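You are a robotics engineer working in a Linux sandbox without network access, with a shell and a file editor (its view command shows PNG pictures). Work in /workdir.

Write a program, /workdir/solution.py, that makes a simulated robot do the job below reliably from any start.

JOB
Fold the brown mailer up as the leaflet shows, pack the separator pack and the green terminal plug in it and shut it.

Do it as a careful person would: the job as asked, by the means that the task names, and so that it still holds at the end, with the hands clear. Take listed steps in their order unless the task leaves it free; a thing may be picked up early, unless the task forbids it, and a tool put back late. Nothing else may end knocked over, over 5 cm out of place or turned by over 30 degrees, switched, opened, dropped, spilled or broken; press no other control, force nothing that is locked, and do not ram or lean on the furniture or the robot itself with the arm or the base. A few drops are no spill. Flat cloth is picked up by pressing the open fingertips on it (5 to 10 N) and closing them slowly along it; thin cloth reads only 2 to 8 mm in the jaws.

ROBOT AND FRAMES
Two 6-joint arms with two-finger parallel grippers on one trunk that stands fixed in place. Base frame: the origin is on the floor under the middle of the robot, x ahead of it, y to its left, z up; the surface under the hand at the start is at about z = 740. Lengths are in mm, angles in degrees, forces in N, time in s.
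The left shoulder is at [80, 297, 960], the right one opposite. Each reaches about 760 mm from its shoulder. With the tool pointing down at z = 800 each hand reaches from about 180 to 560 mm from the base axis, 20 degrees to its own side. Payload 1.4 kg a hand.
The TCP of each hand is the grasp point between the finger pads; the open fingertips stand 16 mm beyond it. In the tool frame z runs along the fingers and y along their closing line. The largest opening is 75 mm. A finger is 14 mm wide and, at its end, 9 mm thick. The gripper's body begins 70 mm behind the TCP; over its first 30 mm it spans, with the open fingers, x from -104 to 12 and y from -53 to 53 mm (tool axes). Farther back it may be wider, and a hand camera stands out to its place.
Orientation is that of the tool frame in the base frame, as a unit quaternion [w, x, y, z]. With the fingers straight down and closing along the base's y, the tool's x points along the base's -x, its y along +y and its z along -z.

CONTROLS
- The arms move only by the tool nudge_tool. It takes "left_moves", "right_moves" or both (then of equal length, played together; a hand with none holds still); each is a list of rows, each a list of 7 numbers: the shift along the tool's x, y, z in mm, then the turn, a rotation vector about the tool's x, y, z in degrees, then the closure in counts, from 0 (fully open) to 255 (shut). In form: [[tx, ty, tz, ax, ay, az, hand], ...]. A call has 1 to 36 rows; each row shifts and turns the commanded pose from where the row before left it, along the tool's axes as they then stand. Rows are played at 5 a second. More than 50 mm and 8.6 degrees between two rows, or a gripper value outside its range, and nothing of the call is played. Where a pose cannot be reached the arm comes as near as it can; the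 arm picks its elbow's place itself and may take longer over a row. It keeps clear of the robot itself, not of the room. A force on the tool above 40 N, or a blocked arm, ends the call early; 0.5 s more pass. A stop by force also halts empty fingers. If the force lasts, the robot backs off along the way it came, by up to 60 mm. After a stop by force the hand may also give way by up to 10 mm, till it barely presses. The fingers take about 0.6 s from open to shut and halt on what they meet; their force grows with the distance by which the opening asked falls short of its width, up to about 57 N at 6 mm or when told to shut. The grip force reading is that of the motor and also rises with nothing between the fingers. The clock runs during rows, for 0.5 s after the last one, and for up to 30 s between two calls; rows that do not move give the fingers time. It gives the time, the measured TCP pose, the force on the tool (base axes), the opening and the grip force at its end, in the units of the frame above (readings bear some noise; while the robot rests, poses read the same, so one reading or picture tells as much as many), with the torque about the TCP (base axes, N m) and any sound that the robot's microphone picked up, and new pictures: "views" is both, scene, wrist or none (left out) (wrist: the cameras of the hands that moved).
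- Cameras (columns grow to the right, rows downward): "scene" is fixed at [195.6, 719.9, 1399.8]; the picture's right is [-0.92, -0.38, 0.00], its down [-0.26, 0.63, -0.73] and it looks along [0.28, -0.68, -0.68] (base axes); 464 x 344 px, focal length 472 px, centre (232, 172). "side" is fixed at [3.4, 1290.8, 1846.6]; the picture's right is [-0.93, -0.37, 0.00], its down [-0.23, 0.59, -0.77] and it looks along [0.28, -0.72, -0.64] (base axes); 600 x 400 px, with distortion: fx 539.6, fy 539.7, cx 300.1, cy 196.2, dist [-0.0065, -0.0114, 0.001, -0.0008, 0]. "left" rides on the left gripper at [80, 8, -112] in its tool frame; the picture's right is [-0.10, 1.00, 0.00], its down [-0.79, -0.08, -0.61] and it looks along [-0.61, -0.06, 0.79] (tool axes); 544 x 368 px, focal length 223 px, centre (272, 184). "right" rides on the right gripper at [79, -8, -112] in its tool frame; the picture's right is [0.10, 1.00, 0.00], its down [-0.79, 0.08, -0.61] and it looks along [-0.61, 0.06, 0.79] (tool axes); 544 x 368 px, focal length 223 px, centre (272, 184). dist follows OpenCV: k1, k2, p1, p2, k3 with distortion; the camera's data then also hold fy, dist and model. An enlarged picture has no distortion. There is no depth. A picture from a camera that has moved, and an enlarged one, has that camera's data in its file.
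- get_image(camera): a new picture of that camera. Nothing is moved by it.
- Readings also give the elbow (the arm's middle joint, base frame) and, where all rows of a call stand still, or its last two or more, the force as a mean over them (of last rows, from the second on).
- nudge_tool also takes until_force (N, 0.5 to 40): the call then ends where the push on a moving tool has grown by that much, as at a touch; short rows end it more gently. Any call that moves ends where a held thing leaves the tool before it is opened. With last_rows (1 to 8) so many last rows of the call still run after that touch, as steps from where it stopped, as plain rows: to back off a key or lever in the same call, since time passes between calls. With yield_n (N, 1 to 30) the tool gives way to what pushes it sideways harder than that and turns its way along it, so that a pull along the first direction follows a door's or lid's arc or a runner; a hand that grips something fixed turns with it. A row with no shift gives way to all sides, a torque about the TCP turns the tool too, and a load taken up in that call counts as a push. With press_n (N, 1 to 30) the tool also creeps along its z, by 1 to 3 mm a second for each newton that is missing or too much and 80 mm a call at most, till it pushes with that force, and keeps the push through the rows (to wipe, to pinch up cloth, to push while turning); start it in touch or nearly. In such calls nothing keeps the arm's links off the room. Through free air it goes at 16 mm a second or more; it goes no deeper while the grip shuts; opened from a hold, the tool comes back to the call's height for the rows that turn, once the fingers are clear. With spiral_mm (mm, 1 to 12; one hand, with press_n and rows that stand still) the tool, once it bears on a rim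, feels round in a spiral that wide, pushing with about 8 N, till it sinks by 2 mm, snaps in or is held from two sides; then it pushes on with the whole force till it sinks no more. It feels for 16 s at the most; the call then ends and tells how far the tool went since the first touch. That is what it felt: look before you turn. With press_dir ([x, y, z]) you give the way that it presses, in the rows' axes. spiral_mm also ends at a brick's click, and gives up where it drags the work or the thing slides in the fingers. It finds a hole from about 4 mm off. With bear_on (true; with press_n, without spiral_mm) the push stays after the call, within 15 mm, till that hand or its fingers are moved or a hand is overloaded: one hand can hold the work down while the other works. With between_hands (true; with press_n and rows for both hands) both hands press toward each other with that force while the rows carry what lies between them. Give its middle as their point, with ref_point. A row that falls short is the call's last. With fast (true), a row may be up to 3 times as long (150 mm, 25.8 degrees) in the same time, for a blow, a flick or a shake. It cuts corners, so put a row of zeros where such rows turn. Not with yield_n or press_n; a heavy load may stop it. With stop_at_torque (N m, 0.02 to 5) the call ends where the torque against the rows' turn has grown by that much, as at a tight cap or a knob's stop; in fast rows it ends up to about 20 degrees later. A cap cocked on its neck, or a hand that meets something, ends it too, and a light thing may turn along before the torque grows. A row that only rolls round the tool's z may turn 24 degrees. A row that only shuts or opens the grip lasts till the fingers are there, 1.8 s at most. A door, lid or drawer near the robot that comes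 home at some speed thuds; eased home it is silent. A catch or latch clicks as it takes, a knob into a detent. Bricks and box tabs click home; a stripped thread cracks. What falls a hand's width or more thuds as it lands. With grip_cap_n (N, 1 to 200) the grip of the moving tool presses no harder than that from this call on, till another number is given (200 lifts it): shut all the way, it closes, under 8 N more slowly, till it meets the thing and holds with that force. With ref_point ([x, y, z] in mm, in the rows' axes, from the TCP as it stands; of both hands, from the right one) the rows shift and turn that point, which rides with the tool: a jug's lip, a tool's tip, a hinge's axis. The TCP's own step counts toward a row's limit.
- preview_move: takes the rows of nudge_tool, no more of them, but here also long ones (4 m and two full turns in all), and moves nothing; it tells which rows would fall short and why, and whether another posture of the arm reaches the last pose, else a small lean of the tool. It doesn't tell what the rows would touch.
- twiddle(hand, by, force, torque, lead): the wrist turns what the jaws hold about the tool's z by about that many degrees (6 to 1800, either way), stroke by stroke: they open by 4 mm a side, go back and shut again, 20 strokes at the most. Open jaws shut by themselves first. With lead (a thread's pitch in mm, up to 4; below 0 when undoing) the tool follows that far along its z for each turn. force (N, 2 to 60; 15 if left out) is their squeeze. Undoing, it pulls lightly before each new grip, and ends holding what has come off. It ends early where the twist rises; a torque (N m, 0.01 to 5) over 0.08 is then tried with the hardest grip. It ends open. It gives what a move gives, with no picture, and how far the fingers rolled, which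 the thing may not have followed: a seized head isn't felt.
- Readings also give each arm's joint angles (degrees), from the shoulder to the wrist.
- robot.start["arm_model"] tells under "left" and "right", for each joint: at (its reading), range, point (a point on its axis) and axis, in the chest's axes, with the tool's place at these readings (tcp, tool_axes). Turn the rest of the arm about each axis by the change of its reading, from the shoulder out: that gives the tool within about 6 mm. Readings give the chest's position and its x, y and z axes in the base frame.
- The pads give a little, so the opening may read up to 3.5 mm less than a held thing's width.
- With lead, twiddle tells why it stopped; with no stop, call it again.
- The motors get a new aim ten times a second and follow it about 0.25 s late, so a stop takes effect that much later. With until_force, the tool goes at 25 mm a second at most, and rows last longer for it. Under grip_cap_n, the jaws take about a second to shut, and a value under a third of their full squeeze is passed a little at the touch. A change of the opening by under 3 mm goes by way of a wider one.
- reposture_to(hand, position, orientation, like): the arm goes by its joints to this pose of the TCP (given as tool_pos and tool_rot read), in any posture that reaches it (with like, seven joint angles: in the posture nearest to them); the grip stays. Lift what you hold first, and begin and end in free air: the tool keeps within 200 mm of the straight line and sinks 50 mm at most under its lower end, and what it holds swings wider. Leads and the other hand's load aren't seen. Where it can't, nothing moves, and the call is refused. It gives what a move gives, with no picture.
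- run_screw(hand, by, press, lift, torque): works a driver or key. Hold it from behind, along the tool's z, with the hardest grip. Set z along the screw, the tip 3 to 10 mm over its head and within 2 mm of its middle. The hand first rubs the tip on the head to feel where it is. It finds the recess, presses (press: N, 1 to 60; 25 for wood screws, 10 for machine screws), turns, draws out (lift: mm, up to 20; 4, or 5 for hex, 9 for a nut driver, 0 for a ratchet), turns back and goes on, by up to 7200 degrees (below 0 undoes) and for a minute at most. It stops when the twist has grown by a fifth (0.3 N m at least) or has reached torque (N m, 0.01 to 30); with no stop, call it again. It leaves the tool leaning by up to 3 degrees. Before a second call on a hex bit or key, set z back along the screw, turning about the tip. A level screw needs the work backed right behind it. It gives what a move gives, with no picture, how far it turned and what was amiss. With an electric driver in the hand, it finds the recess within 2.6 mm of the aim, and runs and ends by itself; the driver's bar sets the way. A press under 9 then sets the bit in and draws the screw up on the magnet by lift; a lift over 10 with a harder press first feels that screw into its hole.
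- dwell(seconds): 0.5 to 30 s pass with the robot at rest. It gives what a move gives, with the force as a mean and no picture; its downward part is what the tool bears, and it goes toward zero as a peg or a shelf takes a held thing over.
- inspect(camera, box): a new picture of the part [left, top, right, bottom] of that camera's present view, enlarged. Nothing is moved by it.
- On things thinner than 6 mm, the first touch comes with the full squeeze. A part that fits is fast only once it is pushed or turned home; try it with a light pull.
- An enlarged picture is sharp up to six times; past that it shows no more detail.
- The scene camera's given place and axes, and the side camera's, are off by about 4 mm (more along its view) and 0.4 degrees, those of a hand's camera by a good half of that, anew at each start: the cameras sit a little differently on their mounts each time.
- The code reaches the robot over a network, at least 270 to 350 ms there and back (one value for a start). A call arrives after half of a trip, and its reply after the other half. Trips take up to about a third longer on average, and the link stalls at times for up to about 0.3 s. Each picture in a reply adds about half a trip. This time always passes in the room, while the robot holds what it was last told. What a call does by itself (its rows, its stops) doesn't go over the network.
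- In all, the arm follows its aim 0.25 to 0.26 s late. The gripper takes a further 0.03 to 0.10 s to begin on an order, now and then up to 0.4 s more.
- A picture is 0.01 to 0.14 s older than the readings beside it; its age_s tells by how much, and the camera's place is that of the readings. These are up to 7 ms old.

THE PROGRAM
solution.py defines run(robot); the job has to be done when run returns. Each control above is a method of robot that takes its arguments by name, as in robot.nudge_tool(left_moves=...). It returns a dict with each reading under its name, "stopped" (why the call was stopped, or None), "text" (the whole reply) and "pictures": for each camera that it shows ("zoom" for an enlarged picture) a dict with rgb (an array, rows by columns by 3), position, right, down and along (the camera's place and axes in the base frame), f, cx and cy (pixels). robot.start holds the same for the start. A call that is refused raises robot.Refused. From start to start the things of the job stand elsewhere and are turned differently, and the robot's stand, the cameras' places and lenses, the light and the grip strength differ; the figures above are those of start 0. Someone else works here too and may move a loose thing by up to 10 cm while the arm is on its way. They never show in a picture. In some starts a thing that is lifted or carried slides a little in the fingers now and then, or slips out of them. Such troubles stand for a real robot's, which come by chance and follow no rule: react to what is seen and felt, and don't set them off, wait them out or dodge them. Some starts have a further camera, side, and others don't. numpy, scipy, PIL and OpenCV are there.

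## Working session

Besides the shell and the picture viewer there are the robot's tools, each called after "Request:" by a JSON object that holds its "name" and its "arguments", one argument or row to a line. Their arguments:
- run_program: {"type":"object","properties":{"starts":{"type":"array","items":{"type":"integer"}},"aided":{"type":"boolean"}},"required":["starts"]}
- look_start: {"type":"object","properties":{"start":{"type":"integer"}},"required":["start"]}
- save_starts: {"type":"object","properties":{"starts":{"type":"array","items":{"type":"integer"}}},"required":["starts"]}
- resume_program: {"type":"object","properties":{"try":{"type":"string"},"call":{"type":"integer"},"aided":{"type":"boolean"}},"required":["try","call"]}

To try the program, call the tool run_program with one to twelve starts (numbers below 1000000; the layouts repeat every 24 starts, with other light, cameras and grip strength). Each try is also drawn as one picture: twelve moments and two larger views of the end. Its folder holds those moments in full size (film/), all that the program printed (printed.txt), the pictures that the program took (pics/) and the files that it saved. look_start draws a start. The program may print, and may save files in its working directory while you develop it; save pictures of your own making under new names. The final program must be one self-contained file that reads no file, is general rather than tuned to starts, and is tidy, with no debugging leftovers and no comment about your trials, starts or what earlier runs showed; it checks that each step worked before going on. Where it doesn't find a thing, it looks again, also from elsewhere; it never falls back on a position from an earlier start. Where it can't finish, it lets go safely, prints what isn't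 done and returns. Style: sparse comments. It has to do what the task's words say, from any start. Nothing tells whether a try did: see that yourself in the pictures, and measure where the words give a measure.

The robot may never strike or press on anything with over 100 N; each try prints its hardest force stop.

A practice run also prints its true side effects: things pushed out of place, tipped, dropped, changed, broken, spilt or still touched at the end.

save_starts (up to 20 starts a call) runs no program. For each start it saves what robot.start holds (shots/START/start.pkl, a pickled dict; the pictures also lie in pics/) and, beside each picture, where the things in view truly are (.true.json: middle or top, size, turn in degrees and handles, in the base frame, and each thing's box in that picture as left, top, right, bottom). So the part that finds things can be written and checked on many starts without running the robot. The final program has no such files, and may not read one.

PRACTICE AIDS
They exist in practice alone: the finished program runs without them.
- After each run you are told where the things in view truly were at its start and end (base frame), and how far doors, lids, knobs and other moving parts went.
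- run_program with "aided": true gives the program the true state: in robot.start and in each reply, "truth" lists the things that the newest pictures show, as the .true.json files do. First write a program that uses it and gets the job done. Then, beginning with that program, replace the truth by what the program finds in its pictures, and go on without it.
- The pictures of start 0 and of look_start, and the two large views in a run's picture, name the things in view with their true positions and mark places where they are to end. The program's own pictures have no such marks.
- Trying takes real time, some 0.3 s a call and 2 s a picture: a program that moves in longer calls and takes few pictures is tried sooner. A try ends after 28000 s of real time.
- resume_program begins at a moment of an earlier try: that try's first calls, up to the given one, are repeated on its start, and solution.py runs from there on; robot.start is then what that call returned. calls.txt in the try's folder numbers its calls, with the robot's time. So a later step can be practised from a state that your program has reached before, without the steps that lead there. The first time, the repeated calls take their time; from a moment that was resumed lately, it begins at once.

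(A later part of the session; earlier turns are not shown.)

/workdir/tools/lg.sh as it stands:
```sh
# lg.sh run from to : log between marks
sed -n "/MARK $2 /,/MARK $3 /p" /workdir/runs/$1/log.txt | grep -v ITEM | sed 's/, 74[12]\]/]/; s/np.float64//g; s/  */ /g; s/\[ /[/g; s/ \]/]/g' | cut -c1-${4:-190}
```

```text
truly, parts that move: brown mailer lid turns from 90 (shut) to 0 (open) degrees: -0 at the start, -1.8 to 96.3 on the way, 92.8 at the end; brown mailer back wall turns from 90 (shut) to 0 (open) degrees: -0 at the start, -0.7 to 90.2 on the way, 89.3 at the end; brown mailer right lid wing turns from 90 (shut) to 0 (open) degrees: 0 at the start, -1.2 to 163.5 on the way, 97.2 at the end; brown mailer left front ear turns from 90 (shut) to 0 (open) degrees: -0 at the start, -11.2 to 164.9 on the way, 89.5 at the end; brown mailer right back ear turns from 90 (shut) to 0 (open) degrees: 0 at the start, 0 to 172 on the way, 89.5 at the end; brown mailer front wall turns from 90 (shut) to 0 (open) degrees: 0 at the start, 0 to 146.5 on the way, 91.3 at the end; brown mailer tuck flap turns from 90 (shut) to 0 (open) degrees: -0 at the start, -0 to 107.1 on the way, 86.6 at the end; brown mailer left outer wall turns from 90 (shut) to 0 (open) degrees: -0 at the start, -0.2 to 90.4 on the way, 89.6 at the end
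END

start 30: the program ran to its end; ended at 1209 s after 832 calls; force stops 0; side effects: none; picture: runs/082_start30/film.png
truly, at the start (base frame, mm): brown mailer middle [440.0, -86.0, 741.0], turned -84.0 degrees; separator pack middle [561.0, 171.0, 749.0], turned -100.0 degrees; brown mailer inside top [444.0, -85.0, 742.0], turned -84.0 degrees; green terminal plug middle [341.0, -320.0, 749.0], turned -149.0 degrees; brown mailer right front ear middle [371.0, -201.0, 741.0], turned to -0.0 degrees (shut 90.0, open 0.0); brown mailer front wall middle [358.0, -95.0, 741.0], turned to 0.0 degrees (shut 90.0, open 0.0); brown mailer right outer wall middle [453.0, -201.0, 741.0], turned to -0.0 degrees (shut 90.0, open 0.0); brown mailer right wall top middle [457.0, -233.0, 741.0], turned to 0.0 degrees (shut 90.0, open 0.0); brown mailer right inner wall middle [460.0, -265.0, 741.0], turned to 0.0 degrees (shut 90.0, open 0.0); brown mailer right back ear middle [534.0, -183.0, 741.0], turned to 0.0 degrees (shut 90.0, open 0.0); brown mailer left front ear middle [347.0, 11.0, 741.0], turned to -0.0 degrees (shut 90.0, open 0.0); brown mailer back wall middle [523.0, -77.0, 741.0], turned to -0.0 degrees (shut 90.0, open 0.0); brown mailer left outer wall middle [428.0, 29.0, 741.0], turned to -0.0 degrees (shut 90.0, open 0.0); brown mailer right lid wing middle [617.0, -167.0, 741.0], turned to 0.0 degrees (shut 90.0, open 0.0); brown mailer left wall top middle [424.0, 61.0, 741.0], turned to 0.0 degrees (shut 90.0, open 0.0); brown mailer left back ear middle [510.0, 29.0, 741.0], turned to 0.0 degrees (shut 90.0, open 0.0)
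truly, at the end (base frame, mm): brown mailer middle [470.0, -83.0, 741.0], turned -37.0 degrees; separator pack middle [446.0, -63.0, 751.0], turned 49.0 degrees; brown mailer inside top [473.0, -80.0, 742.0], turned -37.0 degrees; green terminal plug middle [492.0, -100.0, 751.0], turned -125.0 degrees; brown mailer left wall top middle [404.0, -32.0, 801.0], turned to 87.8 degrees (shut 90.0, open 0.0); brown mailer left lid wing middle [410.0, -36.0, 778.0], turned to 93.3 degrees (shut 90.0, open 0.0); brown mailer left outer wall middle [402.0, -31.0, 771.0], turned to 89.6 degrees (shut 90.0, open 0.0); brown mailer left inner wall middle [406.0, -34.0, 772.0], turned to 91.5 degrees (shut 90.0, open 0.0); brown mailer tuck flap middle [440.0, -123.0, 774.0], turned to 88.5 degrees (shut 90.0, open 0.0); brown mailer front wall middle [438.0, -125.0, 771.0], turned to 91.3 degrees (shut 90.0, open 0.0); brown mailer left back ear middle [422.0, -8.0, 770.0], turned to 89.5 degrees (shut 90.0, open 0.0); brown mailer right front ear middle [519.0, -157.0, 769.0], turned to 89.5 degrees (shut 90.0, open 0.0); brown mailer left front ear middle [386.0, -56.0, 769.0], turned to 89.5 degrees (shut 90.0, open 0.0); brown mailer right wall top middle [537.0, -134.0, 801.0], turned to 85.5 degrees (shut 90.0, open 0.0); brown mailer lid middle [472.0, -81.0, 801.0], turned to 91.1 degrees (shut 90.0, open 0.0); brown mailer right lid wing middle [531.0, -128.0, 778.0], turned to 94.2 degrees (shut 90.0, open 0.0)
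truly, parts that move: brown mailer right front ear turns from 90 (shut) to 0 (open) degrees: -0 at the start, -10.2 to 157.3 on the way, 89.5 at the end; brown mailer front wall turns from 90 (shut) to 0 (open) degrees: 0 at the start, 0 to 146 on the way, 91.3 at the end; brown mailer right outer wall turns from 90 (shut) to 0 (open) degrees: -0 at the start, -0.6 to 90.4 on the way, 89.6 at the end; brown mailer right wall top turns from 90 (shut) to 0 (open) degrees: 0 at the start, 0 to 88.9 on the way, 85.5 at the end; brown mailer right inner wall turns from 90 (shut) to 0 (open) degrees: 0 at the start, 0 to 128.3 on the way, 93.8 at the end; brown mailer right back ear turns from 90 (shut) to 0 (open) degrees: 0 at the start, 0 to 172 on the way, 89.5 at the end; brown mailer left front ear turns from 90 (shut) to 0 (open) degrees: -0 at the start, -10.2 to 168 on the way, 89.5 at the end; brown mailer back wall turns from 90 (shut) to 0 (open) degrees: -0 at the start, -0.5 to 90.8 on the way, 89.1 at the end
END

start 32: the program ran to its end; ended at 1228 s after 842 calls; force stops 0; side effects: none; picture: runs/082_start32/film.png
truly, at the start (base frame, mm): brown mailer middle [408.0, -68.0, 741.0], turned -111.0 degrees; separator pack middle [403.0, 297.0, 749.0], turned -116.0 degrees; brown mailer inside top [412.0, -69.0, 742.0], turned -111.0 degrees; green terminal plug middle [478.0, -288.0, 749.0], turned 170.0 degrees; brown mailer left front ear middle [369.0, 61.0, 741.0], turned to -0.0 degrees (shut 90.0, open 0.0); brown mailer front wall middle [330.0, -38.0, 741.0], turned to 0.0 degrees (shut 90.0, open 0.0); brown mailer left outer wall middle [449.0, 41.0, 741.0], turned to -0.0 degrees (shut 90.0, open 0.0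); brown mailer left wall top middle [460.0, 71.0, 741.0], turned to 0.0 degrees (shut 90.0, open 0.0); brown mailer right front ear middle [294.0, -139.0, 741.0], turned to -0.0 degrees (shut 90.0, open 0.0); brown mailer left inner wall middle [472.0, 101.0, 741.0], turned to 0.0 degrees (shut 90.0, open 0.0); brown mailer right outer wall middle [367.0, -176.0, 741.0], turned to -0.0 degrees (shut 90.0, open 0.0); brown mailer right inner wall middle [344.0, -236.0, 741.0], turned to 0.0 degrees (shut 90.0, open 0.0); brown mailer left back ear middle [522.0, 3.0, 741.0], turned to 0.0 degrees (shut 90.0, open 0.0); brown mailer back wall middle [486.0, -97.0, 741.0], turned to -0.0 degrees (shut 90.0, open 0.0); brown mailer right wall top middle [356.0, -206.0, 741.0], turned to 0.0 degrees (shut 90.0, open 0.0); brown mailer right back ear middle [447.0, -197.0, 741.0], turned to 0.0 degrees (shut 90.0, open 0.0)
truly, at the end (base frame, mm): brown mailer middle [475.0, -75.0, 741.0], turned -37.0 degrees; separator pack middle [457.0, -62.0, 751.0], turned -131.0 degrees; brown mailer inside top [478.0, -72.0, 742.0], turned -37.0 degrees; green terminal plug middle [497.0, -93.0, 751.0], turned -125.0 degrees; brown mailer left wall top middle [408.0, -25.0, 801.0], turned to 86.7 degrees (shut 90.0, open 0.0); brown mailer left lid wing middle [415.0, -28.0, 778.0], turned to 91.7 degrees (shut 90.0, open 0.0); brown mailer left outer wall middle [407.0, -23.0, 771.0], turned to 89.6 degrees (shut 90.0, open 0.0); brown mailer left inner wall middle [411.0, -26.0, 772.0], turned to 92.6 degrees (shut 90.0, open 0.0); brown mailer left back ear middle [427.0, 0.0, 770.0], turned to 89.5 degrees (shut 90.0, open 0.0); brown mailer left front ear middle [391.0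, -48.0, 769.0], turned to 89.5 degrees (shut 90.0, open 0.0); brown mailer tuck flap middle [445.0, -116.0, 773.0], turned to 88.3 degrees (shut 90.0, open 0.0); brown mailer front wall middle [444.0, -117.0, 771.0], turned to 91.3 degrees (shut 90.0, open 0.0); brown mailer lid middle [477.0, -73.0, 801.0], turned to 91.3 degrees (shut 90.0, open 0.0); brown mailer right wall top middle [542.0, -125.0, 801.0], turned to 85.6 degrees (shut 90.0, open 0.0); brown mailer right lid wing middle [536.0, -119.0, 778.0], turned to 95.2 degrees (shut 90.0, open 0.0); brown mailer right inner wall middle [540.0, -124.0, 772.0], turned to 93.7 degrees (shut 90.0, open 0.0)
truly, parts that move: brown mailer left front ear turns from 90 (shut) to 0 (open) degrees: -0 at the start, -10.4 to 165.6 on the way, 89.5 at the end; brown mailer front wall turns from 90 (shut) to 0 (open) degrees: 0 at the start, 0 to 146.1 on the way, 91.3 at the end; brown mailer left outer wall turns from 90 (shut) to 0 (open) degrees: -0 at the start, -0.2 to 90.4 on the way, 89.6 at the end; brown mailer left wall top turns from 90 (shut) to 0 (open) degrees: 0 at the start, 0 to 88.6 on the way, 86.7 at the end; brown mailer right front ear turns from 90 (shut) to 0 (open) degrees: -0 at the start, -10.4 to 156.5 on the way, 89.5 at the end; brown mailer left inner wall turns from 90 (shut) to 0 (open) degrees: 0 at the start, -1 to 129.2 on the way, 92.6 at the end; brown mailer right outer wall turns from 90 (shut) to 0 (open) degrees: -0 at the start, -0.4 to 90.4 on the way, 89.6 at the end; brown mailer right inner wall turns from 90 (shut) to 0 (open) degrees: 0 at the start, -0.1 to 131.4 on the way, 93.7 at the end
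END

start 34: the program ran to its end; ended at 1115 s after 787 calls; force stops 0; side effects: none; picture: runs/082_start34/film.png
truly, at the start (base frame, mm): brown mailer middle [431.0, 133.0, 741.0], turned -126.0 degrees; separator pack middle [579.0, 369.0, 749.0], turned 26.0 degrees; brown mailer inside top [434.0, 131.0, 742.0], turned -126.0 degrees; green terminal plug middle [475.0, -260.0, 749.0], turned 25.0 degrees; brown mailer right inner wall middle [326.0, -13.0, 741.0], turned to 0.0 degrees (shut 90.0, open 0.0); brown mailer right wall top middle [344.0, 13.0, 741.0], turned to 0.0 degrees (shut 90.0, open 0.0); brown mailer right outer wall middle [363.0, 39.0, 741.0], turned to -0.0 degrees (shut 90.0, open 0.0); brown mailer right back ear middle [435.0, -1.0, 741.0], turned to 0.0 degrees (shut 90.0, open 0.0); brown mailer right front ear middle [302.0, 94.0, 741.0], turned to -0.0 degrees (shut 90.0, open 0.0); brown mailer right lid wing middle [508.0, -45.0, 741.0], turned to 0.0 degrees (shut 90.0, open 0.0); brown mailer back wall middle [499.0, 85.0, 741.0], turned to -0.0 degrees (shut 90.0, open 0.0); brown mailer lid middle [566.0, 37.0, 741.0], turned to -0.0 degrees (shut 90.0, open 0.0); brown mailer front wall middle [363.0, 182.0, 741.0], turned to 0.0 degrees (shut 90.0, open 0.0); brown mailer tuck flap middle [630.0, -9.0, 741.0], turned to -0.0 degrees (shut 90.0, open 0.0); brown mailer left front ear middle [426.0, 268.0, 741.0], turned to -0.0 degrees (shut 90.0, open 0.0); brown mailer left back ear middle [559.0, 173.0, 741.0], turned to 0.0 degrees (shut 90.0, open 0.0)
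truly, at the end (base frame, mm): brown mailer middle [483.0, -74.0, 741.0], turned -33.0 degrees; brown mailer inside top [485.0, -71.0, 742.0], turned -33.0 degrees; green terminal plug middle [502.0, -91.0, 751.0], turned 58.0 degrees; brown mailer left wall top middle [412.0, -28.0, 801.0], turned to 88.3 degrees (shut 90.0, open 0.0); brown mailer left lid wing middle [420.0, -31.0, 777.0], turned to 94.5 degrees (shut 90.0, open 0.0); brown mailer left outer wall middle [411.0, -27.0, 771.0], turned to 89.6 degrees (shut 90.0, open 0.0); brown mailer left inner wall middle [415.0, -30.0, 772.0], turned to 91.0 degrees (shut 90.0, open 0.0); brown mailer left back ear middle [429.0, -3.0, 770.0], turned to 89.5 degrees (shut 90.0, open 0.0); brown mailer left front ear middle [397.0, -53.0, 769.0], turned to 89.5 degrees (shut 90.0, open 0.0); brown mailer front wall middle [454.0, -118.0, 771.0], turned to 91.3 degrees (shut 90.0, open 0.0); brown mailer tuck flap middle [455.0, -117.0, 770.0], turned to 86.8 degrees (shut 90.0, open 0.0); brown mailer right front ear middle [537.0, -144.0, 769.0], turned to 89.5 degrees (shut 90.0, open 0.0); brown mailer lid middle [484.0, -72.0, 799.0], turned to 92.7 degrees (shut 90.0, open 0.0); brown mailer right wall top middle [553.0, -120.0, 801.0], turned to 85.4 degrees (shut 90.0, open 0.0); brown mailer right lid wing middle [547.0, -114.0, 777.0], turned to 94.9 degrees (shut 90.0, open 0.0); brown mailer right inner wall middle [550.0, -118.0, 772.0], turned to 93.9 degrees (shut 90.0, open 0.0)
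truly, parts that move: brown mailer right inner wall turns from 90 (shut) to 0 (open) degrees: 0 at the start, 0 to 129.3 on the way, 93.9 at the end; brown mailer right wall top turns from 90 (shut) to 0 (open) degrees: 0 at the start, 0 to 88.1 on the way, 85.4 at the end; brown mailer right outer wall turns from 90 (shut) to 0 (open) degrees: -0 at the start, -0.2 to 90.4 on the way, 89.6 at the end; brown mailer right back ear turns from 90 (shut) to 0 (open) degrees: 0 at the start, 0 to 172 on the way, 89.5 at the end; brown mailer right front ear turns from 90 (shut) to 0 (open) degrees: -0 at the start, -11.2 to 158.1 on the way, 89.5 at the end; brown mailer right lid wing turns from 90 (shut) to 0 (open) degrees: 0 at the start, 0 to 160.2 on the way, 94.9 at the end; brown mailer back wall turns from 90 (shut) to 0 (open) degrees: -0 at the start, -0.6 to 90.5 on the way, 89.2 at the end; brown mailer lid turns from 90 (shut) to 0 (open) degrees: -0 at the start, -3.1 to 97.4 on the way, 92.7 at the end
END

start 36: the program ran to its end; ended at 1184 s after 795 calls; force stops 0; side effects: none; picture: runs/082_start36/film.png
truly, at the start (base frame, mm): brown mailer middle [404.0, -66.0, 741.0], turned -88.0 degrees; separator pack middle [494.0, 114.0, 749.0], turned -82.0 degrees; brown mailer inside top [408.0, -66.0, 742.0], turned -88.0 degrees; green terminal plug middle [329.0, -353.0, 749.0], turned 175.0 degrees; brown mailer right front ear middle [325.0, -175.0, 741.0], turned to -0.0 degrees (shut 90.0, open 0.0); brown mailer right outer wall middle [407.0, -182.0, 741.0], turned to -0.0 degrees (shut 90.0, open 0.0); brown mailer right wall top middle [408.0, -214.0, 741.0], turned to -0.0 degrees (shut 90.0, open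 0.0); brown mailer right inner wall middle [409.0, -246.0, 741.0], turned to 0.0 degrees (shut 90.0, open 0.0); brown mailer front wall middle [321.0, -68.0, 741.0], turned to 0.0 degrees (shut 90.0, open 0.0); brown mailer right back ear middle [489.0, -171.0, 741.0], turned to 0.0 degrees (shut 90.0, open 0.0); brown mailer back wall middle [488.0, -64.0, 741.0], turned to 0.0 degrees (shut 90.0, open 0.0); brown mailer left front ear middle [319.0, 39.0, 741.0], turned to -0.0 degrees (shut 90.0, open 0.0); brown mailer right lid wing middle [574.0, -161.0, 741.0], turned to 0.0 degrees (shut 90.0, open 0.0); brown mailer left outer wall middle [401.0, 50.0, 741.0], turned to -0.0 degrees (shut 90.0, open 0.0); brown mailer lid middle [570.0, -62.0, 741.0], turned to -0.0 degrees (shut 90.0, open 0.0); brown mailer left back ear middle [483.0, 43.0, 741.0], turned to 0.0 degrees (shut 90.0, open 0.0)
truly, at the end (base frame, mm): brown mailer middle [458.0, -90.0, 741.0], turned -39.0 degrees; separator pack middle [438.0, -75.0, 751.0], turned 49.0 degrees; brown mailer inside top [460.0, -86.0, 742.0], turned -39.0 degrees; green terminal plug middle [478.0, -111.0, 751.0], turned -128.0 degrees; brown mailer left wall top middle [392.0, -37.0, 801.0], turned to 86.7 degrees (shut 90.0, open 0.0); brown mailer left lid wing middle [399.0, -41.0, 778.0], turned to 94.3 degrees (shut 90.0, open 0.0); brown mailer left outer wall middle [391.0, -36.0, 771.0], turned to 89.6 degrees (shut 90.0, open 0.0); brown mailer left inner wall middle [395.0, -39.0, 772.0], turned to 92.6 degrees (shut 90.0, open 0.0); brown mailer left back ear middle [412.0, -13.0, 770.0], turned to 89.6 degrees (shut 90.0, open 0.0); brown mailer left front ear middle [374.0, -60.0, 769.0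], turned to 89.5 degrees (shut 90.0, open 0.0); brown mailer tuck flap middle [426.0, -129.0, 774.0], turned to 88.6 degrees (shut 90.0, open 0.0); brown mailer front wall middle [424.0, -131.0, 771.0], turned to 91.3 degrees (shut 90.0, open 0.0); brown mailer right front ear middle [504.0, -165.0, 769.0], turned to 89.5 degrees (shut 90.0, open 0.0); brown mailer lid middle [459.0, -88.0, 801.0], turned to 91.0 degrees (shut 90.0, open 0.0); brown mailer right wall top middle [523.0, -142.0, 801.0], turned to 85.0 degrees (shut 90.0, open 0.0); brown mailer right lid wing middle [517.0, -136.0, 779.0], turned to 95.6 degrees (shut 90.0, open 0.0)
truly, parts that move: brown mailer right front ear turns from 90 (shut) to 0 (open) degrees: -0 at the start, -11.2 to 153.5 on the way, 89.5 at the end; brown mailer right outer wall turns from 90 (shut) to 0 (open) degrees: -0 at the start, -0.2 to 90.4 on the way, 89.6 at the end; brown mailer right wall top turns from 90 (shut) to 0 (open) degrees: -0 at the start, -0 to 88.3 on the way, 85 at the end; brown mailer right inner wall turns from 90 (shut) to 0 (open) degrees: 0 at the start, 0 to 131.1 on the way, 94.3 at the end; brown mailer front wall turns from 90 (shut) to 0 (open) degrees: 0 at the start, 0 to 146.5 on the way, 91.3 at the end; brown mailer right back ear turns from 90 (shut) to 0 (open) degrees: 0 at the start, 0 to 172 on the way, 89.5 at the end; brown mailer back wall turns from 90 (shut) to 0 (open) degrees: 0 at the start, -0.2 to 91.1 on the way, 89.1 at the end; brown mailer left front ear turns from 90 (shut) to 0 (open) degrees: -0 at the start, -11.2 to 165.7 on the way, 89.5 at the end
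END

start 39: the program ran to its end; ended at 1236 s after 838 calls; force stops 0; side effects: none; picture: runs/082_start39/film.png
truly, at the start (base frame, mm): brown mailer middle [376.0, 51.0, 741.0], turned -115.0 degrees; separator pack middle [512.0, 228.0, 751.0], turned -118.0 degrees; brown mailer inside top [379.0, 50.0, 742.0], turned -115.0 degrees; green terminal plug middle [455.0, -203.0, 749.0], turned 51.0 degrees; brown mailer left front ear middle [347.0, 183.0, 741.0], turned to -0.0 degrees (shut 90.0, open 0.0); brown mailer left inner wall middle [453.0, 214.0, 741.0], turned to -0.0 degrees (shut 90.0, open 0.0); brown mailer left wall top middle [439.0, 185.0, 741.0], turned to -0.0 degrees (shut 90.0, open 0.0); brown mailer left outer wall middle [425.0, 156.0, 741.0], turned to -0.0 degrees (shut 90.0, open 0.0); brown mailer right inner wall middle [298.0, -111.0, 741.0], turned to -0.0 degrees (shut 90.0, open 0.0)
truly, at the end (base frame, mm): brown mailer middle [493.0, -73.0, 741.0], turned -34.0 degrees; separator pack middle [475.0, -58.0, 751.0], turned -126.0 degrees; brown mailer inside top [495.0, -70.0, 742.0], turned -34.0 degrees; green terminal plug middle [512.0, -90.0, 751.0], turned 57.0 degrees; brown mailer left wall top middle [424.0, -27.0, 801.0], turned to 86.1 degrees (shut 90.0, open 0.0); brown mailer left lid wing middle [432.0, -29.0, 778.0], turned to 95.0 degrees (shut 90.0, open 0.0); brown mailer left outer wall middle [422.0, -25.0, 771.0], turned to 89.6 degrees (shut 90.0, open 0.0); brown mailer left inner wall middle [426.0, -28.0, 772.0], turned to 93.2 degrees (shut 90.0, open 0.0); brown mailer left back ear middle [441.0, -1.0, 770.0], turned to 89.7 degrees (shut 90.0, open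 0.0); brown mailer left front ear middle [407.0, -51.0, 769.0], turned to 89.5 degrees (shut 90.0, open 0.0); brown mailer front wall middle [464.0, -117.0, 771.0], turned to 91.3 degrees (shut 90.0, open 0.0); brown mailer tuck flap middle [465.0, -115.0, 773.0], turned to 86.6 degrees (shut 90.0, open 0.0); brown mailer right front ear middle [546.0, -144.0, 769.0], turned to 89.5 degrees (shut 90.0, open 0.0); brown mailer lid middle [495.0, -70.0, 800.0], turned to 92.8 degrees (shut 90.0, open 0.0); brown mailer right wall top middle [563.0, -120.0, 801.0], turned to 83.1 degrees (shut 90.0, open 0.0); brown mailer right lid wing middle [558.0, -114.0, 778.0], turned to 92.9 degrees (shut 90.0, open 0.0)
truly, parts that move: brown mailer left front ear turns from 90 (shut) to 0 (open) degrees: -0 at the start, -10.5 to 164.6 on the way, 89.5 at the end; brown mailer left inner wall turns from 90 (shut) to 0 (open) degrees: -0 at the start, -0.2 to 130.1 on the way, 93.2 at the end; brown mailer left wall top turns from 90 (shut) to 0 (open) degrees: -0 at the start, -0 to 88.5 on the way, 86.1 at the end; brown mailer left outer wall turns from 90 (shut) to 0 (open) degrees: -0 at the start, -0.1 to 90.4 on the way, 89.6 at the end; brown mailer right inner wall turns from 90 (shut) to 0 (open) degrees: -0 at the start, -0 to 129.9 on the way, 96.2 at the end; brown mailer right wall top turns from 90 (shut) to 0 (open) degrees: -0 at the start, -0 to 87.6 on the way, 83.1 at the end; brown mailer right back ear turns from 90 (shut) to 0 (open) degrees: 0 at the start, 0 to 172 on the way, 89.5 at the end; brown mailer right outer wall turns from 90 (shut) to 0 (open) degrees: -0 at the start, -0.4 to 90.4 on the way, 89.6 at the end
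END

start 41: the program ran to its end; ended at 1079 s after 696 calls; force stops 0; side effects: none; picture: runs/082_start41/film.png
truly, at the start (base frame, mm): brown mailer middle [427.0, 86.0, 741.0], turned -104.0 degrees; separator pack middle [342.0, 308.0, 749.0], turned -118.0 degrees; brown mailer inside top [431.0, 85.0, 742.0], turned -104.0 degrees; green terminal plug middle [618.0, -188.0, 749.0], turned -70.0 degrees; brown mailer left front ear middle [374.0, 209.0, 741.0], turned to -0.0 degrees (shut 90.0, open 0.0); brown mailer front wall middle [346.0, 106.0, 741.0], turned to 0.0 degrees (shut 90.0, open 0.0); brown mailer left outer wall middle [455.0, 198.0, 741.0], turned to -0.0 degrees (shut 90.0, open 0.0); brown mailer left wall top middle [463.0, 229.0, 741.0], turned to 0.0 degrees (shut 90.0, open 0.0); brown mailer left inner wall middle [471.0, 260.0, 741.0], turned to 0.0 degrees (shut 90.0, open 0.0); brown mailer left back ear middle [532.0, 169.0, 741.0], turned to 0.0 degrees (shut 90.0, open 0.0); brown mailer right front ear middle [321.0, 2.0, 741.0], turned to -0.0 degrees (shut 90.0, open 0.0); brown mailer back wall middle [508.0, 65.0, 741.0], turned to -0.0 degrees (shut 90.0, open 0.0); brown mailer right outer wall middle [398.0, -27.0, 741.0], turned to -0.0 degrees (shut 90.0, open 0.0); brown mailer right wall top middle [390.0, -58.0, 741.0], turned to 0.0 degrees (shut 90.0, open 0.0); brown mailer right back ear middle [480.0, -38.0, 741.0], turned to 0.0 degrees (shut 90.0, open 0.0); brown mailer left lid wing middle [613.0, 142.0, 741.0], turned to 0.0 degrees (shut 90.0, open 0.0)
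truly, at the end (base frame, mm): brown mailer middle [686.0, 67.0, 741.0], turned -25.0 degrees; separator pack middle [660.0, 61.0, 751.0], turned -115.0 degrees; brown mailer inside top [688.0, 71.0, 742.0], turned -25.0 degrees; green terminal plug middle [704.0, 35.0, 751.0], turned 66.0 degrees; brown mailer left lid wing middle [621.0, 105.0, 828.0], turned to 96.1 degrees (shut 90.0, open 0.0); brown mailer tuck flap middle [676.0, 44.0, 902.0], turned to 1.1 degrees (shut 90.0, open 0.0); brown mailer left wall top middle [610.0, 102.0, 801.0], turned to 85.9 degrees (shut 90.0, open 0.0); brown mailer left front ear middle [597.0, 73.0, 770.0], turned to 89.4 degrees (shut 90.0, open 0.0); brown mailer left outer wall middle [608.0, 103.0, 771.0], turned to 89.5 degrees (shut 90.0, open 0.0); brown mailer left inner wall middle [612.0, 101.0, 772.0], turned to 93.4 degrees (shut 90.0, open 0.0); brown mailer left back ear middle [623.0, 131.0, 771.0], turned to 89.4 degrees (shut 90.0, open 0.0); brown mailer front wall middle [663.0, 17.0, 771.0], turned to 87.2 degrees (shut 90.0, open 0.0); brown mailer lid middle [697.0, 90.0, 841.0], turned to 43.9 degrees (shut 90.0, open 0.0); brown mailer back wall middle [709.0, 118.0, 771.0], turned to 85.3 degrees (shut 90.0, open 0.0); brown mailer right lid wing middle [757.0, 43.0, 828.0], turned to 96.0 degrees (shut 90.0, open 0.0); brown mailer right wall top middle [762.0, 32.0, 801.0], turned to 86.8 degrees (shut 90.0, open 0.0)
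truly, parts that move: brown mailer left front ear turns from 90 (shut) to 0 (open) degrees: -0 at the start, -11 to 167.5 on the way, 89.4 at the end; brown mailer front wall turns from 90 (shut) to 0 (open) degrees: 0 at the start, 0 to 146.3 on the way, 87.2 at the end; brown mailer left outer wall turns from 90 (shut) to 0 (open) degrees: -0 at the start, -0.4 to 90.4 on the way, 89.5 at the end; brown mailer left wall top turns from 90 (shut) to 0 (open) degrees: 0 at the start, 0 to 87.5 on the way, 85.9 at the end; brown mailer left inner wall turns from 90 (shut) to 0 (open) degrees: 0 at the start, -0.1 to 128.3 on the way, 93.4 at the end; brown mailer left back ear turns from 90 (shut) to 0 (open) degrees: 0 at the start, 0 to 172 on the way, 89.4 at the end; brown mailer right front ear turns from 90 (shut) to 0 (open) degrees: -0 at the start, -11 to 160 on the way, 89.4 at the end; brown mailer back wall turns from 90 (shut) to 0 (open) degrees: -0 at the start, -0.9 to 91.6 on the way, 85.3 at the end
END

start 42: the program ran to its end; ended at 1182 s after 840 calls; force stops 0; side effects: none; picture: runs/082_start42/film.png
truly, at the start (base frame, mm): brown mailer middle [347.0, 98.0, 741.0], turned -64.0 degrees; separator pack middle [449.0, 315.0, 750.0], turned -180.0 degrees; brown mailer inside top [351.0, 99.0, 742.0], turned -64.0 degrees; green terminal plug middle [551.0, -166.0, 749.0], turned 94.0 degrees; brown mailer left inner wall middle [270.0, 260.0, 741.0], turned to 0.0 degrees (shut 90.0, open 0.0); brown mailer left wall top middle [284.0, 231.0, 741.0], turned to 0.0 degrees (shut 90.0, open 0.0); brown mailer left outer wall middle [297.0, 202.0, 741.0], turned to 0.0 degrees (shut 90.0, open 0.0); brown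 mailer left back ear middle [375.0, 229.0, 741.0], turned to 0.0 degrees (shut 90.0, open 0.0); brown mailer right inner wall middle [425.0, -65.0, 741.0], turned to 0.0 degrees (shut 90.0, open 0.0); brown mailer left lid wing middle [455.0, 260.0, 741.0], turned to -0.0 degrees (shut 90.0, open 0.0); brown mailer right front ear middle [320.0, -34.0, 741.0], turned to -0.0 degrees (shut 90.0, open 0.0); brown mailer left front ear middle [228.0, 159.0, 741.0], turned to -0.0 degrees (shut 90.0, open 0.0)
truly, at the end (base frame, mm): brown mailer middle [472.0, -79.0, 741.0], turned -35.0 degrees; separator pack middle [452.0, -66.0, 751.0], turned -126.0 degrees; brown mailer inside top [475.0, -76.0, 742.0], turned -35.0 degrees; green terminal plug middle [497.0, -96.0, 751.0], turned 56.0 degrees; brown mailer left wall top middle [404.0, -31.0, 801.0], turned to 86.2 degrees (shut 90.0, open 0.0); brown mailer left lid wing middle [414.0, -33.0, 778.0], turned to 97.6 degrees (shut 90.0, open 0.0); brown mailer left outer wall middle [402.0, -30.0, 771.0], turned to 89.6 degrees (shut 90.0, open 0.0); brown mailer left inner wall middle [406.0, -33.0, 772.0], turned to 93.1 degrees (shut 90.0, open 0.0); brown mailer left back ear middle [422.0, -5.0, 771.0], turned to 89.5 degrees (shut 90.0, open 0.0); brown mailer left front ear middle [387.0, -55.0, 769.0], turned to 89.5 degrees (shut 90.0, open 0.0); brown mailer front wall middle [442.0, -122.0, 771.0], turned to 91.2 degrees (shut 90.0, open 0.0); brown mailer right front ear middle [524.0, -152.0, 769.0], turned to 89.5 degrees (shut 90.0, open 0.0); brown mailer tuck flap middle [444.0, -120.0, 772.0], turned to 85.3 degrees (shut 90.0, open 0.0); brown mailer lid middle [475.0, -76.0, 800.0], turned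 to 94.0 degrees (shut 90.0, open 0.0); brown mailer right wall top middle [541.0, -128.0, 801.0], turned to 85.5 degrees (shut 90.0, open 0.0); brown mailer right lid wing middle [536.0, -120.0, 778.0], turned to 95.7 degrees (shut 90.0, open 0.0)
truly, parts that move: brown mailer left inner wall turns from 90 (shut) to 0 (open) degrees: 0 at the start, -0.4 to 129.7 on the way, 93.1 at the end; brown mailer left wall top turns from 90 (shut) to 0 (open) degrees: 0 at the start, 0 to 88.2 on the way, 86.2 at the end; brown mailer left outer wall turns from 90 (shut) to 0 (open) degrees: 0 at the start, -0.4 to 90.4 on the way, 89.6 at the end; brown mailer left back ear turns from 90 (shut) to 0 (open) degrees: 0 at the start, 0 to 172 on the way, 89.5 at the end; brown mailer right inner wall turns from 90 (shut) to 0 (open) degrees: 0 at the start, 0 to 129.4 on the way, 93.8 at the end; brown mailer left lid wing turns from 90 (shut) to 0 (open) degrees: -0 at the start, -0.5 to 164.5 on the way, 97.6 at the end; brown mailer right front ear turns from 90 (shut) to 0 (open) degrees: -0 at the start, -10.8 to 160 on the way, 89.5 at the end; brown mailer left front ear turns from 90 (shut) to 0 (open) degrees: -0 at the start, -10.8 to 170.3 on the way, 89.5 at the end
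END

start 44: the program ran to its end; ended at 1174 s after 821 calls; force stops 0; side effects: none; picture: runs/082_start44/film.png
truly, at the start (base frame, mm): brown mailer middle [335.0, 25.0, 741.0], turned -115.0 degrees; separator pack middle [410.0, 242.0, 750.0], turned 92.0 degrees; brown mailer inside top [339.0, 24.0, 742.0], turned -115.0 degrees; green terminal plug middle [443.0, -221.0, 749.0], turned 31.0 degrees; brown mailer left front ear middle [306.0, 157.0, 741.0], turned to -0.0 degrees (shut 90.0, open 0.0); brown mailer left outer wall middle [384.0, 131.0, 741.0], turned to -0.0 degrees (shut 90.0, open 0.0); brown mailer left wall top middle [397.0, 160.0, 741.0], turned to -0.0 degrees (shut 90.0, open 0.0); brown mailer front wall middle [260.0, 60.0, 741.0], turned to 0.0 degrees (shut 90.0, open 0.0); brown mailer left inner wall middle [411.0, 189.0, 741.0], turned to -0.0 degrees (shut 90.0, open 0.0); brown mailer left back ear middle [454.0, 88.0, 741.0], turned to 0.0 degrees (shut 90.0, open 0.0); brown mailer back wall middle [411.0, -10.0, 741.0], turned to -0.0 degrees (shut 90.0, open 0.0); brown mailer right front ear middle [216.0, -38.0, 741.0], turned to -0.0 degrees (shut 90.0, open 0.0); brown mailer right outer wall middle [287.0, -80.0, 741.0], turned to -0.0 degrees (shut 90.0, open 0.0); brown mailer left lid wing middle [529.0, 46.0, 741.0], turned to 0.0 degrees (shut 90.0, open 0.0); brown mailer right wall top middle [274.0, -109.0, 741.0], turned to 0.0 degrees (shut 90.0, open 0.0); brown mailer right back ear middle [365.0, -106.0, 741.0], turned to 0.0 degrees (shut 90.0, open 0.0)
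truly, at the end (base frame, mm): brown mailer middle [471.0, -99.0, 741.0], turned -37.0 degrees; separator pack middle [451.0, -86.0, 751.0], turned -127.0 degrees; brown mailer inside top [473.0, -96.0, 742.0], turned -37.0 degrees; green terminal plug middle [491.0, -115.0, 751.0], turned 54.0 degrees; brown mailer left wall top middle [404.0, -49.0, 801.0], turned to 86.2 degrees (shut 90.0, open 0.0); brown mailer left lid wing middle [413.0, -52.0, 779.0], turned to 97.6 degrees (shut 90.0, open 0.0); brown mailer left outer wall middle [402.0, -48.0, 771.0], turned to 89.6 degrees (shut 90.0, open 0.0); brown mailer left inner wall middle [406.0, -51.0, 772.0], turned to 93.1 degrees (shut 90.0, open 0.0); brown mailer left back ear middle [423.0, -24.0, 771.0], turned to 89.6 degrees (shut 90.0, open 0.0); brown mailer left front ear middle [386.0, -73.0, 769.0], turned to 89.5 degrees (shut 90.0, open 0.0); brown mailer lid middle [473.0, -96.0, 801.0], turned to 93.0 degrees (shut 90.0, open 0.0); brown mailer tuck flap middle [441.0, -139.0, 774.0], turned to 86.4 degrees (shut 90.0, open 0.0); brown mailer front wall middle [439.0, -142.0, 771.0], turned to 91.3 degrees (shut 90.0, open 0.0); brown mailer right front ear middle [520.0, -173.0, 769.0], turned to 89.5 degrees (shut 90.0, open 0.0); brown mailer right wall top middle [538.0, -150.0, 801.0], turned to 85.8 degrees (shut 90.0, open 0.0); brown mailer right lid wing middle [533.0, -142.0, 779.0], turned to 94.6 degrees (shut 90.0, open 0.0)
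truly, parts that move: brown mailer left front ear turns from 90 (shut) to 0 (open) degrees: -0 at the start, -10.1 to 167.3 on the way, 89.5 at the end; brown mailer left outer wall turns from 90 (shut) to 0 (open) degrees: -0 at the start, -0.5 to 90.4 on the way, 89.6 at the end; brown mailer left wall top turns from 90 (shut) to 0 (open) degrees: -0 at the start, -1.3 to 88.1 on the way, 86.2 at the end; brown mailer front wall turns from 90 (shut) to 0 (open) degrees: 0 at the start, 0 to 145.9 on the way, 91.3 at the end; brown mailer left inner wall turns from 90 (shut) to 0 (open) degrees: -0 at the start, -0.5 to 129.6 on the way, 93.1 at the end; brown mailer left back ear turns from 90 (shut) to 0 (open) degrees: 0 at the start, 0 to 172 on the way, 89.6 at the end; brown mailer back wall turns from 90 (shut) to 0 (open) degrees: -0 at the start, -0.7 to 90.5 on the way, 86.9 at the end; brown mailer right front ear turns from 90 (shut) to 0 (open) degrees: -0 at the start, -10.1 to 156.4 on the way, 89.5 at the end
END

start 46: the program ran to its end; ended at 1221 s after 845 calls; force stops 0; side effects: none; picture: runs/082_start46/film.png
truly, at the start (base frame, mm): brown mailer middle [365.0, -53.0, 741.0], turned -98.0 degrees; separator pack middle [488.0, 231.0, 749.0], turned 111.0 degrees; brown mailer inside top [369.0, -54.0, 742.0], turned -98.0 degrees; green terminal plug middle [605.0, -225.0, 749.0], turned -74.0 degrees; brown mailer left inner wall middle [389.0, 125.0, 741.0], turned to 0.0 degrees (shut 90.0, open 0.0); brown mailer left wall top middle [385.0, 94.0, 741.0], turned to 0.0 degrees (shut 90.0, open 0.0); brown mailer left outer wall middle [381.0, 62.0, 741.0], turned to -0.0 degrees (shut 90.0, open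 0.0); brown mailer left front ear middle [298.0, 64.0, 741.0], turned to -0.0 degrees (shut 90.0, open 0.0); brown mailer left back ear middle [461.0, 42.0, 741.0], turned to 0.0 degrees (shut 90.0, open 0.0); brown mailer front wall middle [283.0, -42.0, 741.0], turned to 0.0 degrees (shut 90.0, open 0.0); brown mailer left lid wing middle [544.0, 23.0, 741.0], turned to 0.0 degrees (shut 90.0, open 0.0); brown mailer back wall middle [448.0, -64.0, 741.0], turned to -0.0 degrees (shut 90.0, open 0.0); brown mailer lid middle [529.0, -76.0, 741.0], turned to -0.0 degrees (shut 90.0, open 0.0); brown mailer right inner wall middle [340.0, -231.0, 741.0], turned to 0.0 degrees (shut 90.0, open 0.0); brown mailer right front ear middle [269.0, -148.0, 741.0], turned to -0.0 degrees (shut 90.0, open 0.0); brown mailer right outer wall middle [349.0, -168.0, 741.0], turned to -0.0 degrees (shut 90.0, open 0.0)
truly, at the end (base frame, mm): brown mailer middle [492.0, -79.0, 741.0], turned -36.0 degrees; separator pack middle [468.0, -66.0, 751.0], turned -128.0 degrees; brown mailer inside top [494.0, -76.0, 742.0], turned -36.0 degrees; green terminal plug middle [510.0, -99.0, 751.0], turned 55.0 degrees; brown mailer left wall top middle [424.0, -30.0, 801.0], turned to 85.8 degrees (shut 90.0, open 0.0); brown mailer left lid wing middle [430.0, -33.0, 778.0], turned to 90.2 degrees (shut 90.0, open 0.0); brown mailer left outer wall middle [422.0, -29.0, 771.0], turned to 89.6 degrees (shut 90.0, open 0.0); brown mailer left inner wall middle [426.0, -32.0, 772.0], turned to 93.5 degrees (shut 90.0, open 0.0); brown mailer left back ear middle [442.0, -6.0, 770.0], turned to 89.6 degrees (shut 90.0, open 0.0); brown mailer left front ear middle [407.0, -54.0, 769.0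], turned to 89.5 degrees (shut 90.0, open 0.0); brown mailer front wall middle [460.0, -122.0, 771.0], turned to 91.3 degrees (shut 90.0, open 0.0); brown mailer tuck flap middle [462.0, -120.0, 773.0], turned to 87.9 degrees (shut 90.0, open 0.0); brown mailer right front ear middle [542.0, -153.0, 769.0], turned to 89.5 degrees (shut 90.0, open 0.0); brown mailer lid middle [493.0, -78.0, 800.0], turned to 91.7 degrees (shut 90.0, open 0.0); brown mailer right wall top middle [559.0, -129.0, 801.0], turned to 85.2 degrees (shut 90.0, open 0.0); brown mailer right lid wing middle [553.0, -123.0, 778.0], turned to 96.9 degrees (shut 90.0, open 0.0)
truly, parts that move: brown mailer left inner wall turns from 90 (shut) to 0 (open) degrees: 0 at the start, -0.4 to 130 on the way, 93.5 at the end; brown mailer left wall top turns from 90 (shut) to 0 (open) degrees: 0 at the start, 0 to 87.6 on the way, 85.8 at the end; brown mailer left outer wall turns from 90 (shut) to 0 (open) degrees: -0 at the start, -0.2 to 90.4 on the way, 89.6 at the end; brown mailer left front ear turns from 90 (shut) to 0 (open) degrees: -0 at the start, -11.2 to 169.9 on the way, 89.5 at the end; brown mailer left back ear turns from 90 (shut) to 0 (open) degrees: 0 at the start, 0 to 171.9 on the way, 89.6 at the end; brown mailer front wall turns from 90 (shut) to 0 (open) degrees: 0 at the start, 0 to 146.5 on the way, 91.3 at the end; brown mailer left lid wing turns from 90 (shut) to 0 (open) degrees: 0 at the start, -0.5 to 158.8 on the way, 90.2 at the end; brown mailer back wall turns from 90 (shut) to 0 (open) degrees: -0 at the start, -0.3 to 91.2 on the way, 89.1 at the end
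END
```

```bash
cd /workdir; tools/lg.sh 082_start41 pack xx 210 | sed 's/ el\[/\n      el[/' | cut -c1-170
```

```text
MARK pack call 555 t 829.5
L29 lr 613 0.81 err[-1.8 -0.6] 0.4 | bw=87 l=0 tf=-3 | ([401, -2], -89, 0) lwt=86
 clamped ([401, -1], -89, 0) bw=87 fw=87 lwt=86 w 74.8 1.3 er[0.7 1. -0.6] F[-0.2 -2.1 4.8]
 over ([404, -4, 743], -91, 2) bw=87 llw=161 lwt=86 w 0.0 1.3
      el[-0.8 -2.8 -1.7] F[-2.7 -4.4 0.] er[4. 5.3 -0.9] F[0.8 1.6 5.]
L30 l 360 0.86 err[-1.9 0.2] 0.7 | llw=98 l=-1 | ([404, -5], -91, 1) bw=87 fw=87 llw=96 lwt=86
L31 lr 588 0.86 err[-2.4 -1.3] 0.1 | bw=85 l=1 tf=0 | ([404, -5], -91, 0) bw=87 llw=96 lwt=86
 clamped ([404, -4], -91, 0) bw=87 fw=87 llw=96 lwt=86 w 1.2 74.9
      el[-1.2 -1.2 -3.1] F[-0.4 2.6 4.7]
 over ([406, -2, 745], -89, 4) bw=86 llw=96 lwt=86 l=2 rlw=162 w 1.3 0.0
      el[-5.1 3.5 -3.6] F[-1.6 2.5 3.2] er[-0.6 -2.7 -1.4] F[3.4 -4.5 0.6]
L32 r 376 0.81 err[-2.1 -4.] -0.6 | rlw=93 l=-0 | ([406, -2], -89, 0) bw=86 fw=87 llw=96 lwt=86 rlw=96
MARK wings call 622 t 933.3
L33 r 255 0.67 err[-9.7 -3.1] 2.8 | bw=89 l=-2 tf=0 | ([484, -74], -39, 0) bw=86 fw=87 llw=96 lwt=86 rlw=96
 turned 96 ([563, 41, 775], -38, 33) bw=86 fw=87 llw=96 lwt=86 l=49 rlw=96 tf=15 w 0.8 75.1
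      el[-6.4 3.3 -23.9] F[-3.3 0.8 3.]
 lowered 47 ([553, 14, 792], -37, 73) bw=86 fw=87 llw=96 lwt=86 l=20 rlw=96 w 0.8 75.1
      el[-4.1 0.9 -3.9] F[-3.5 2.4 1.7]
 free ([575, 30], -38, 0) fw=87 llw=96 lwt=86 l=25 rlw=96 w 44.7 75.1
      el[1.9 -4.7 -6.2] F[0.3 1.3 -3.2]
MARK tuck call 656 t 1007.0
L34 lr 53 0.75 err[6.4 -120.9] 3.9 | l=101 tf=86 bw=87 | ([575, 30], -38, 0) bw=85 fw=87 llw=96 lwt=86 l=25 rlw=96
L35 lr 66 0.73 err[5.8 -111.4] 5.3 | bw=81 l=102 | ([575, 30], -38, 0) bw=85 fw=87 llw=96 lwt=86 l=25 rlw=96
 flush [62.6 -39.8 47.9] ([575, 30], -38, 0) fw=87 lwt=86 l=25 rlw=96 w 74.6 9.9 er[-11.4 -14.8 -14.1] F[-0.2 1.5 2.5]
 squeezed ([671, 50], -19, 0) bw=85 fw=87 llw=96 lwt=86 l=70 rlw=96 tf=2 w 0.0 0.1
      el[-7.2 -31.4 -4.5] F[6.7 1.9 0.] er[4.2 21.4 15.2] F[-1.5 -3.5 -0.6]
 squared ([686, 67], -24, 0) bw=85 fw=87 llw=96 lwt=86 l=58 rlw=96 w 0.0 0.1
      el[1.2 -4.1 -2.8] F[7.7 0.5 -1.3] er[1. 1. -2.5] F[3.3 3.8 -2.7]
L36 lr 10 0.53 err[-104.1 -199.1] -18.3 | l=101 tf=81 bw=87 | ([686, 67], -25, 0) bw=85 fw=87 llw=96 lwt=86 l=44 rlw=96
L37 lr 1 1.00 err[-105.4 -199.8] -28.5 | bw=86 l=94 | ([686, 67], -25, 0) bw=85 fw=87 llw=96 lwt=86 l=44 rlw=96
MARK shut call 696 t 1074.4
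END call 696 t 1074.4 ([686, 67], -25, 0) bw=85 fw=87 llw=96 lwt=86 l=44 rlw=96
```

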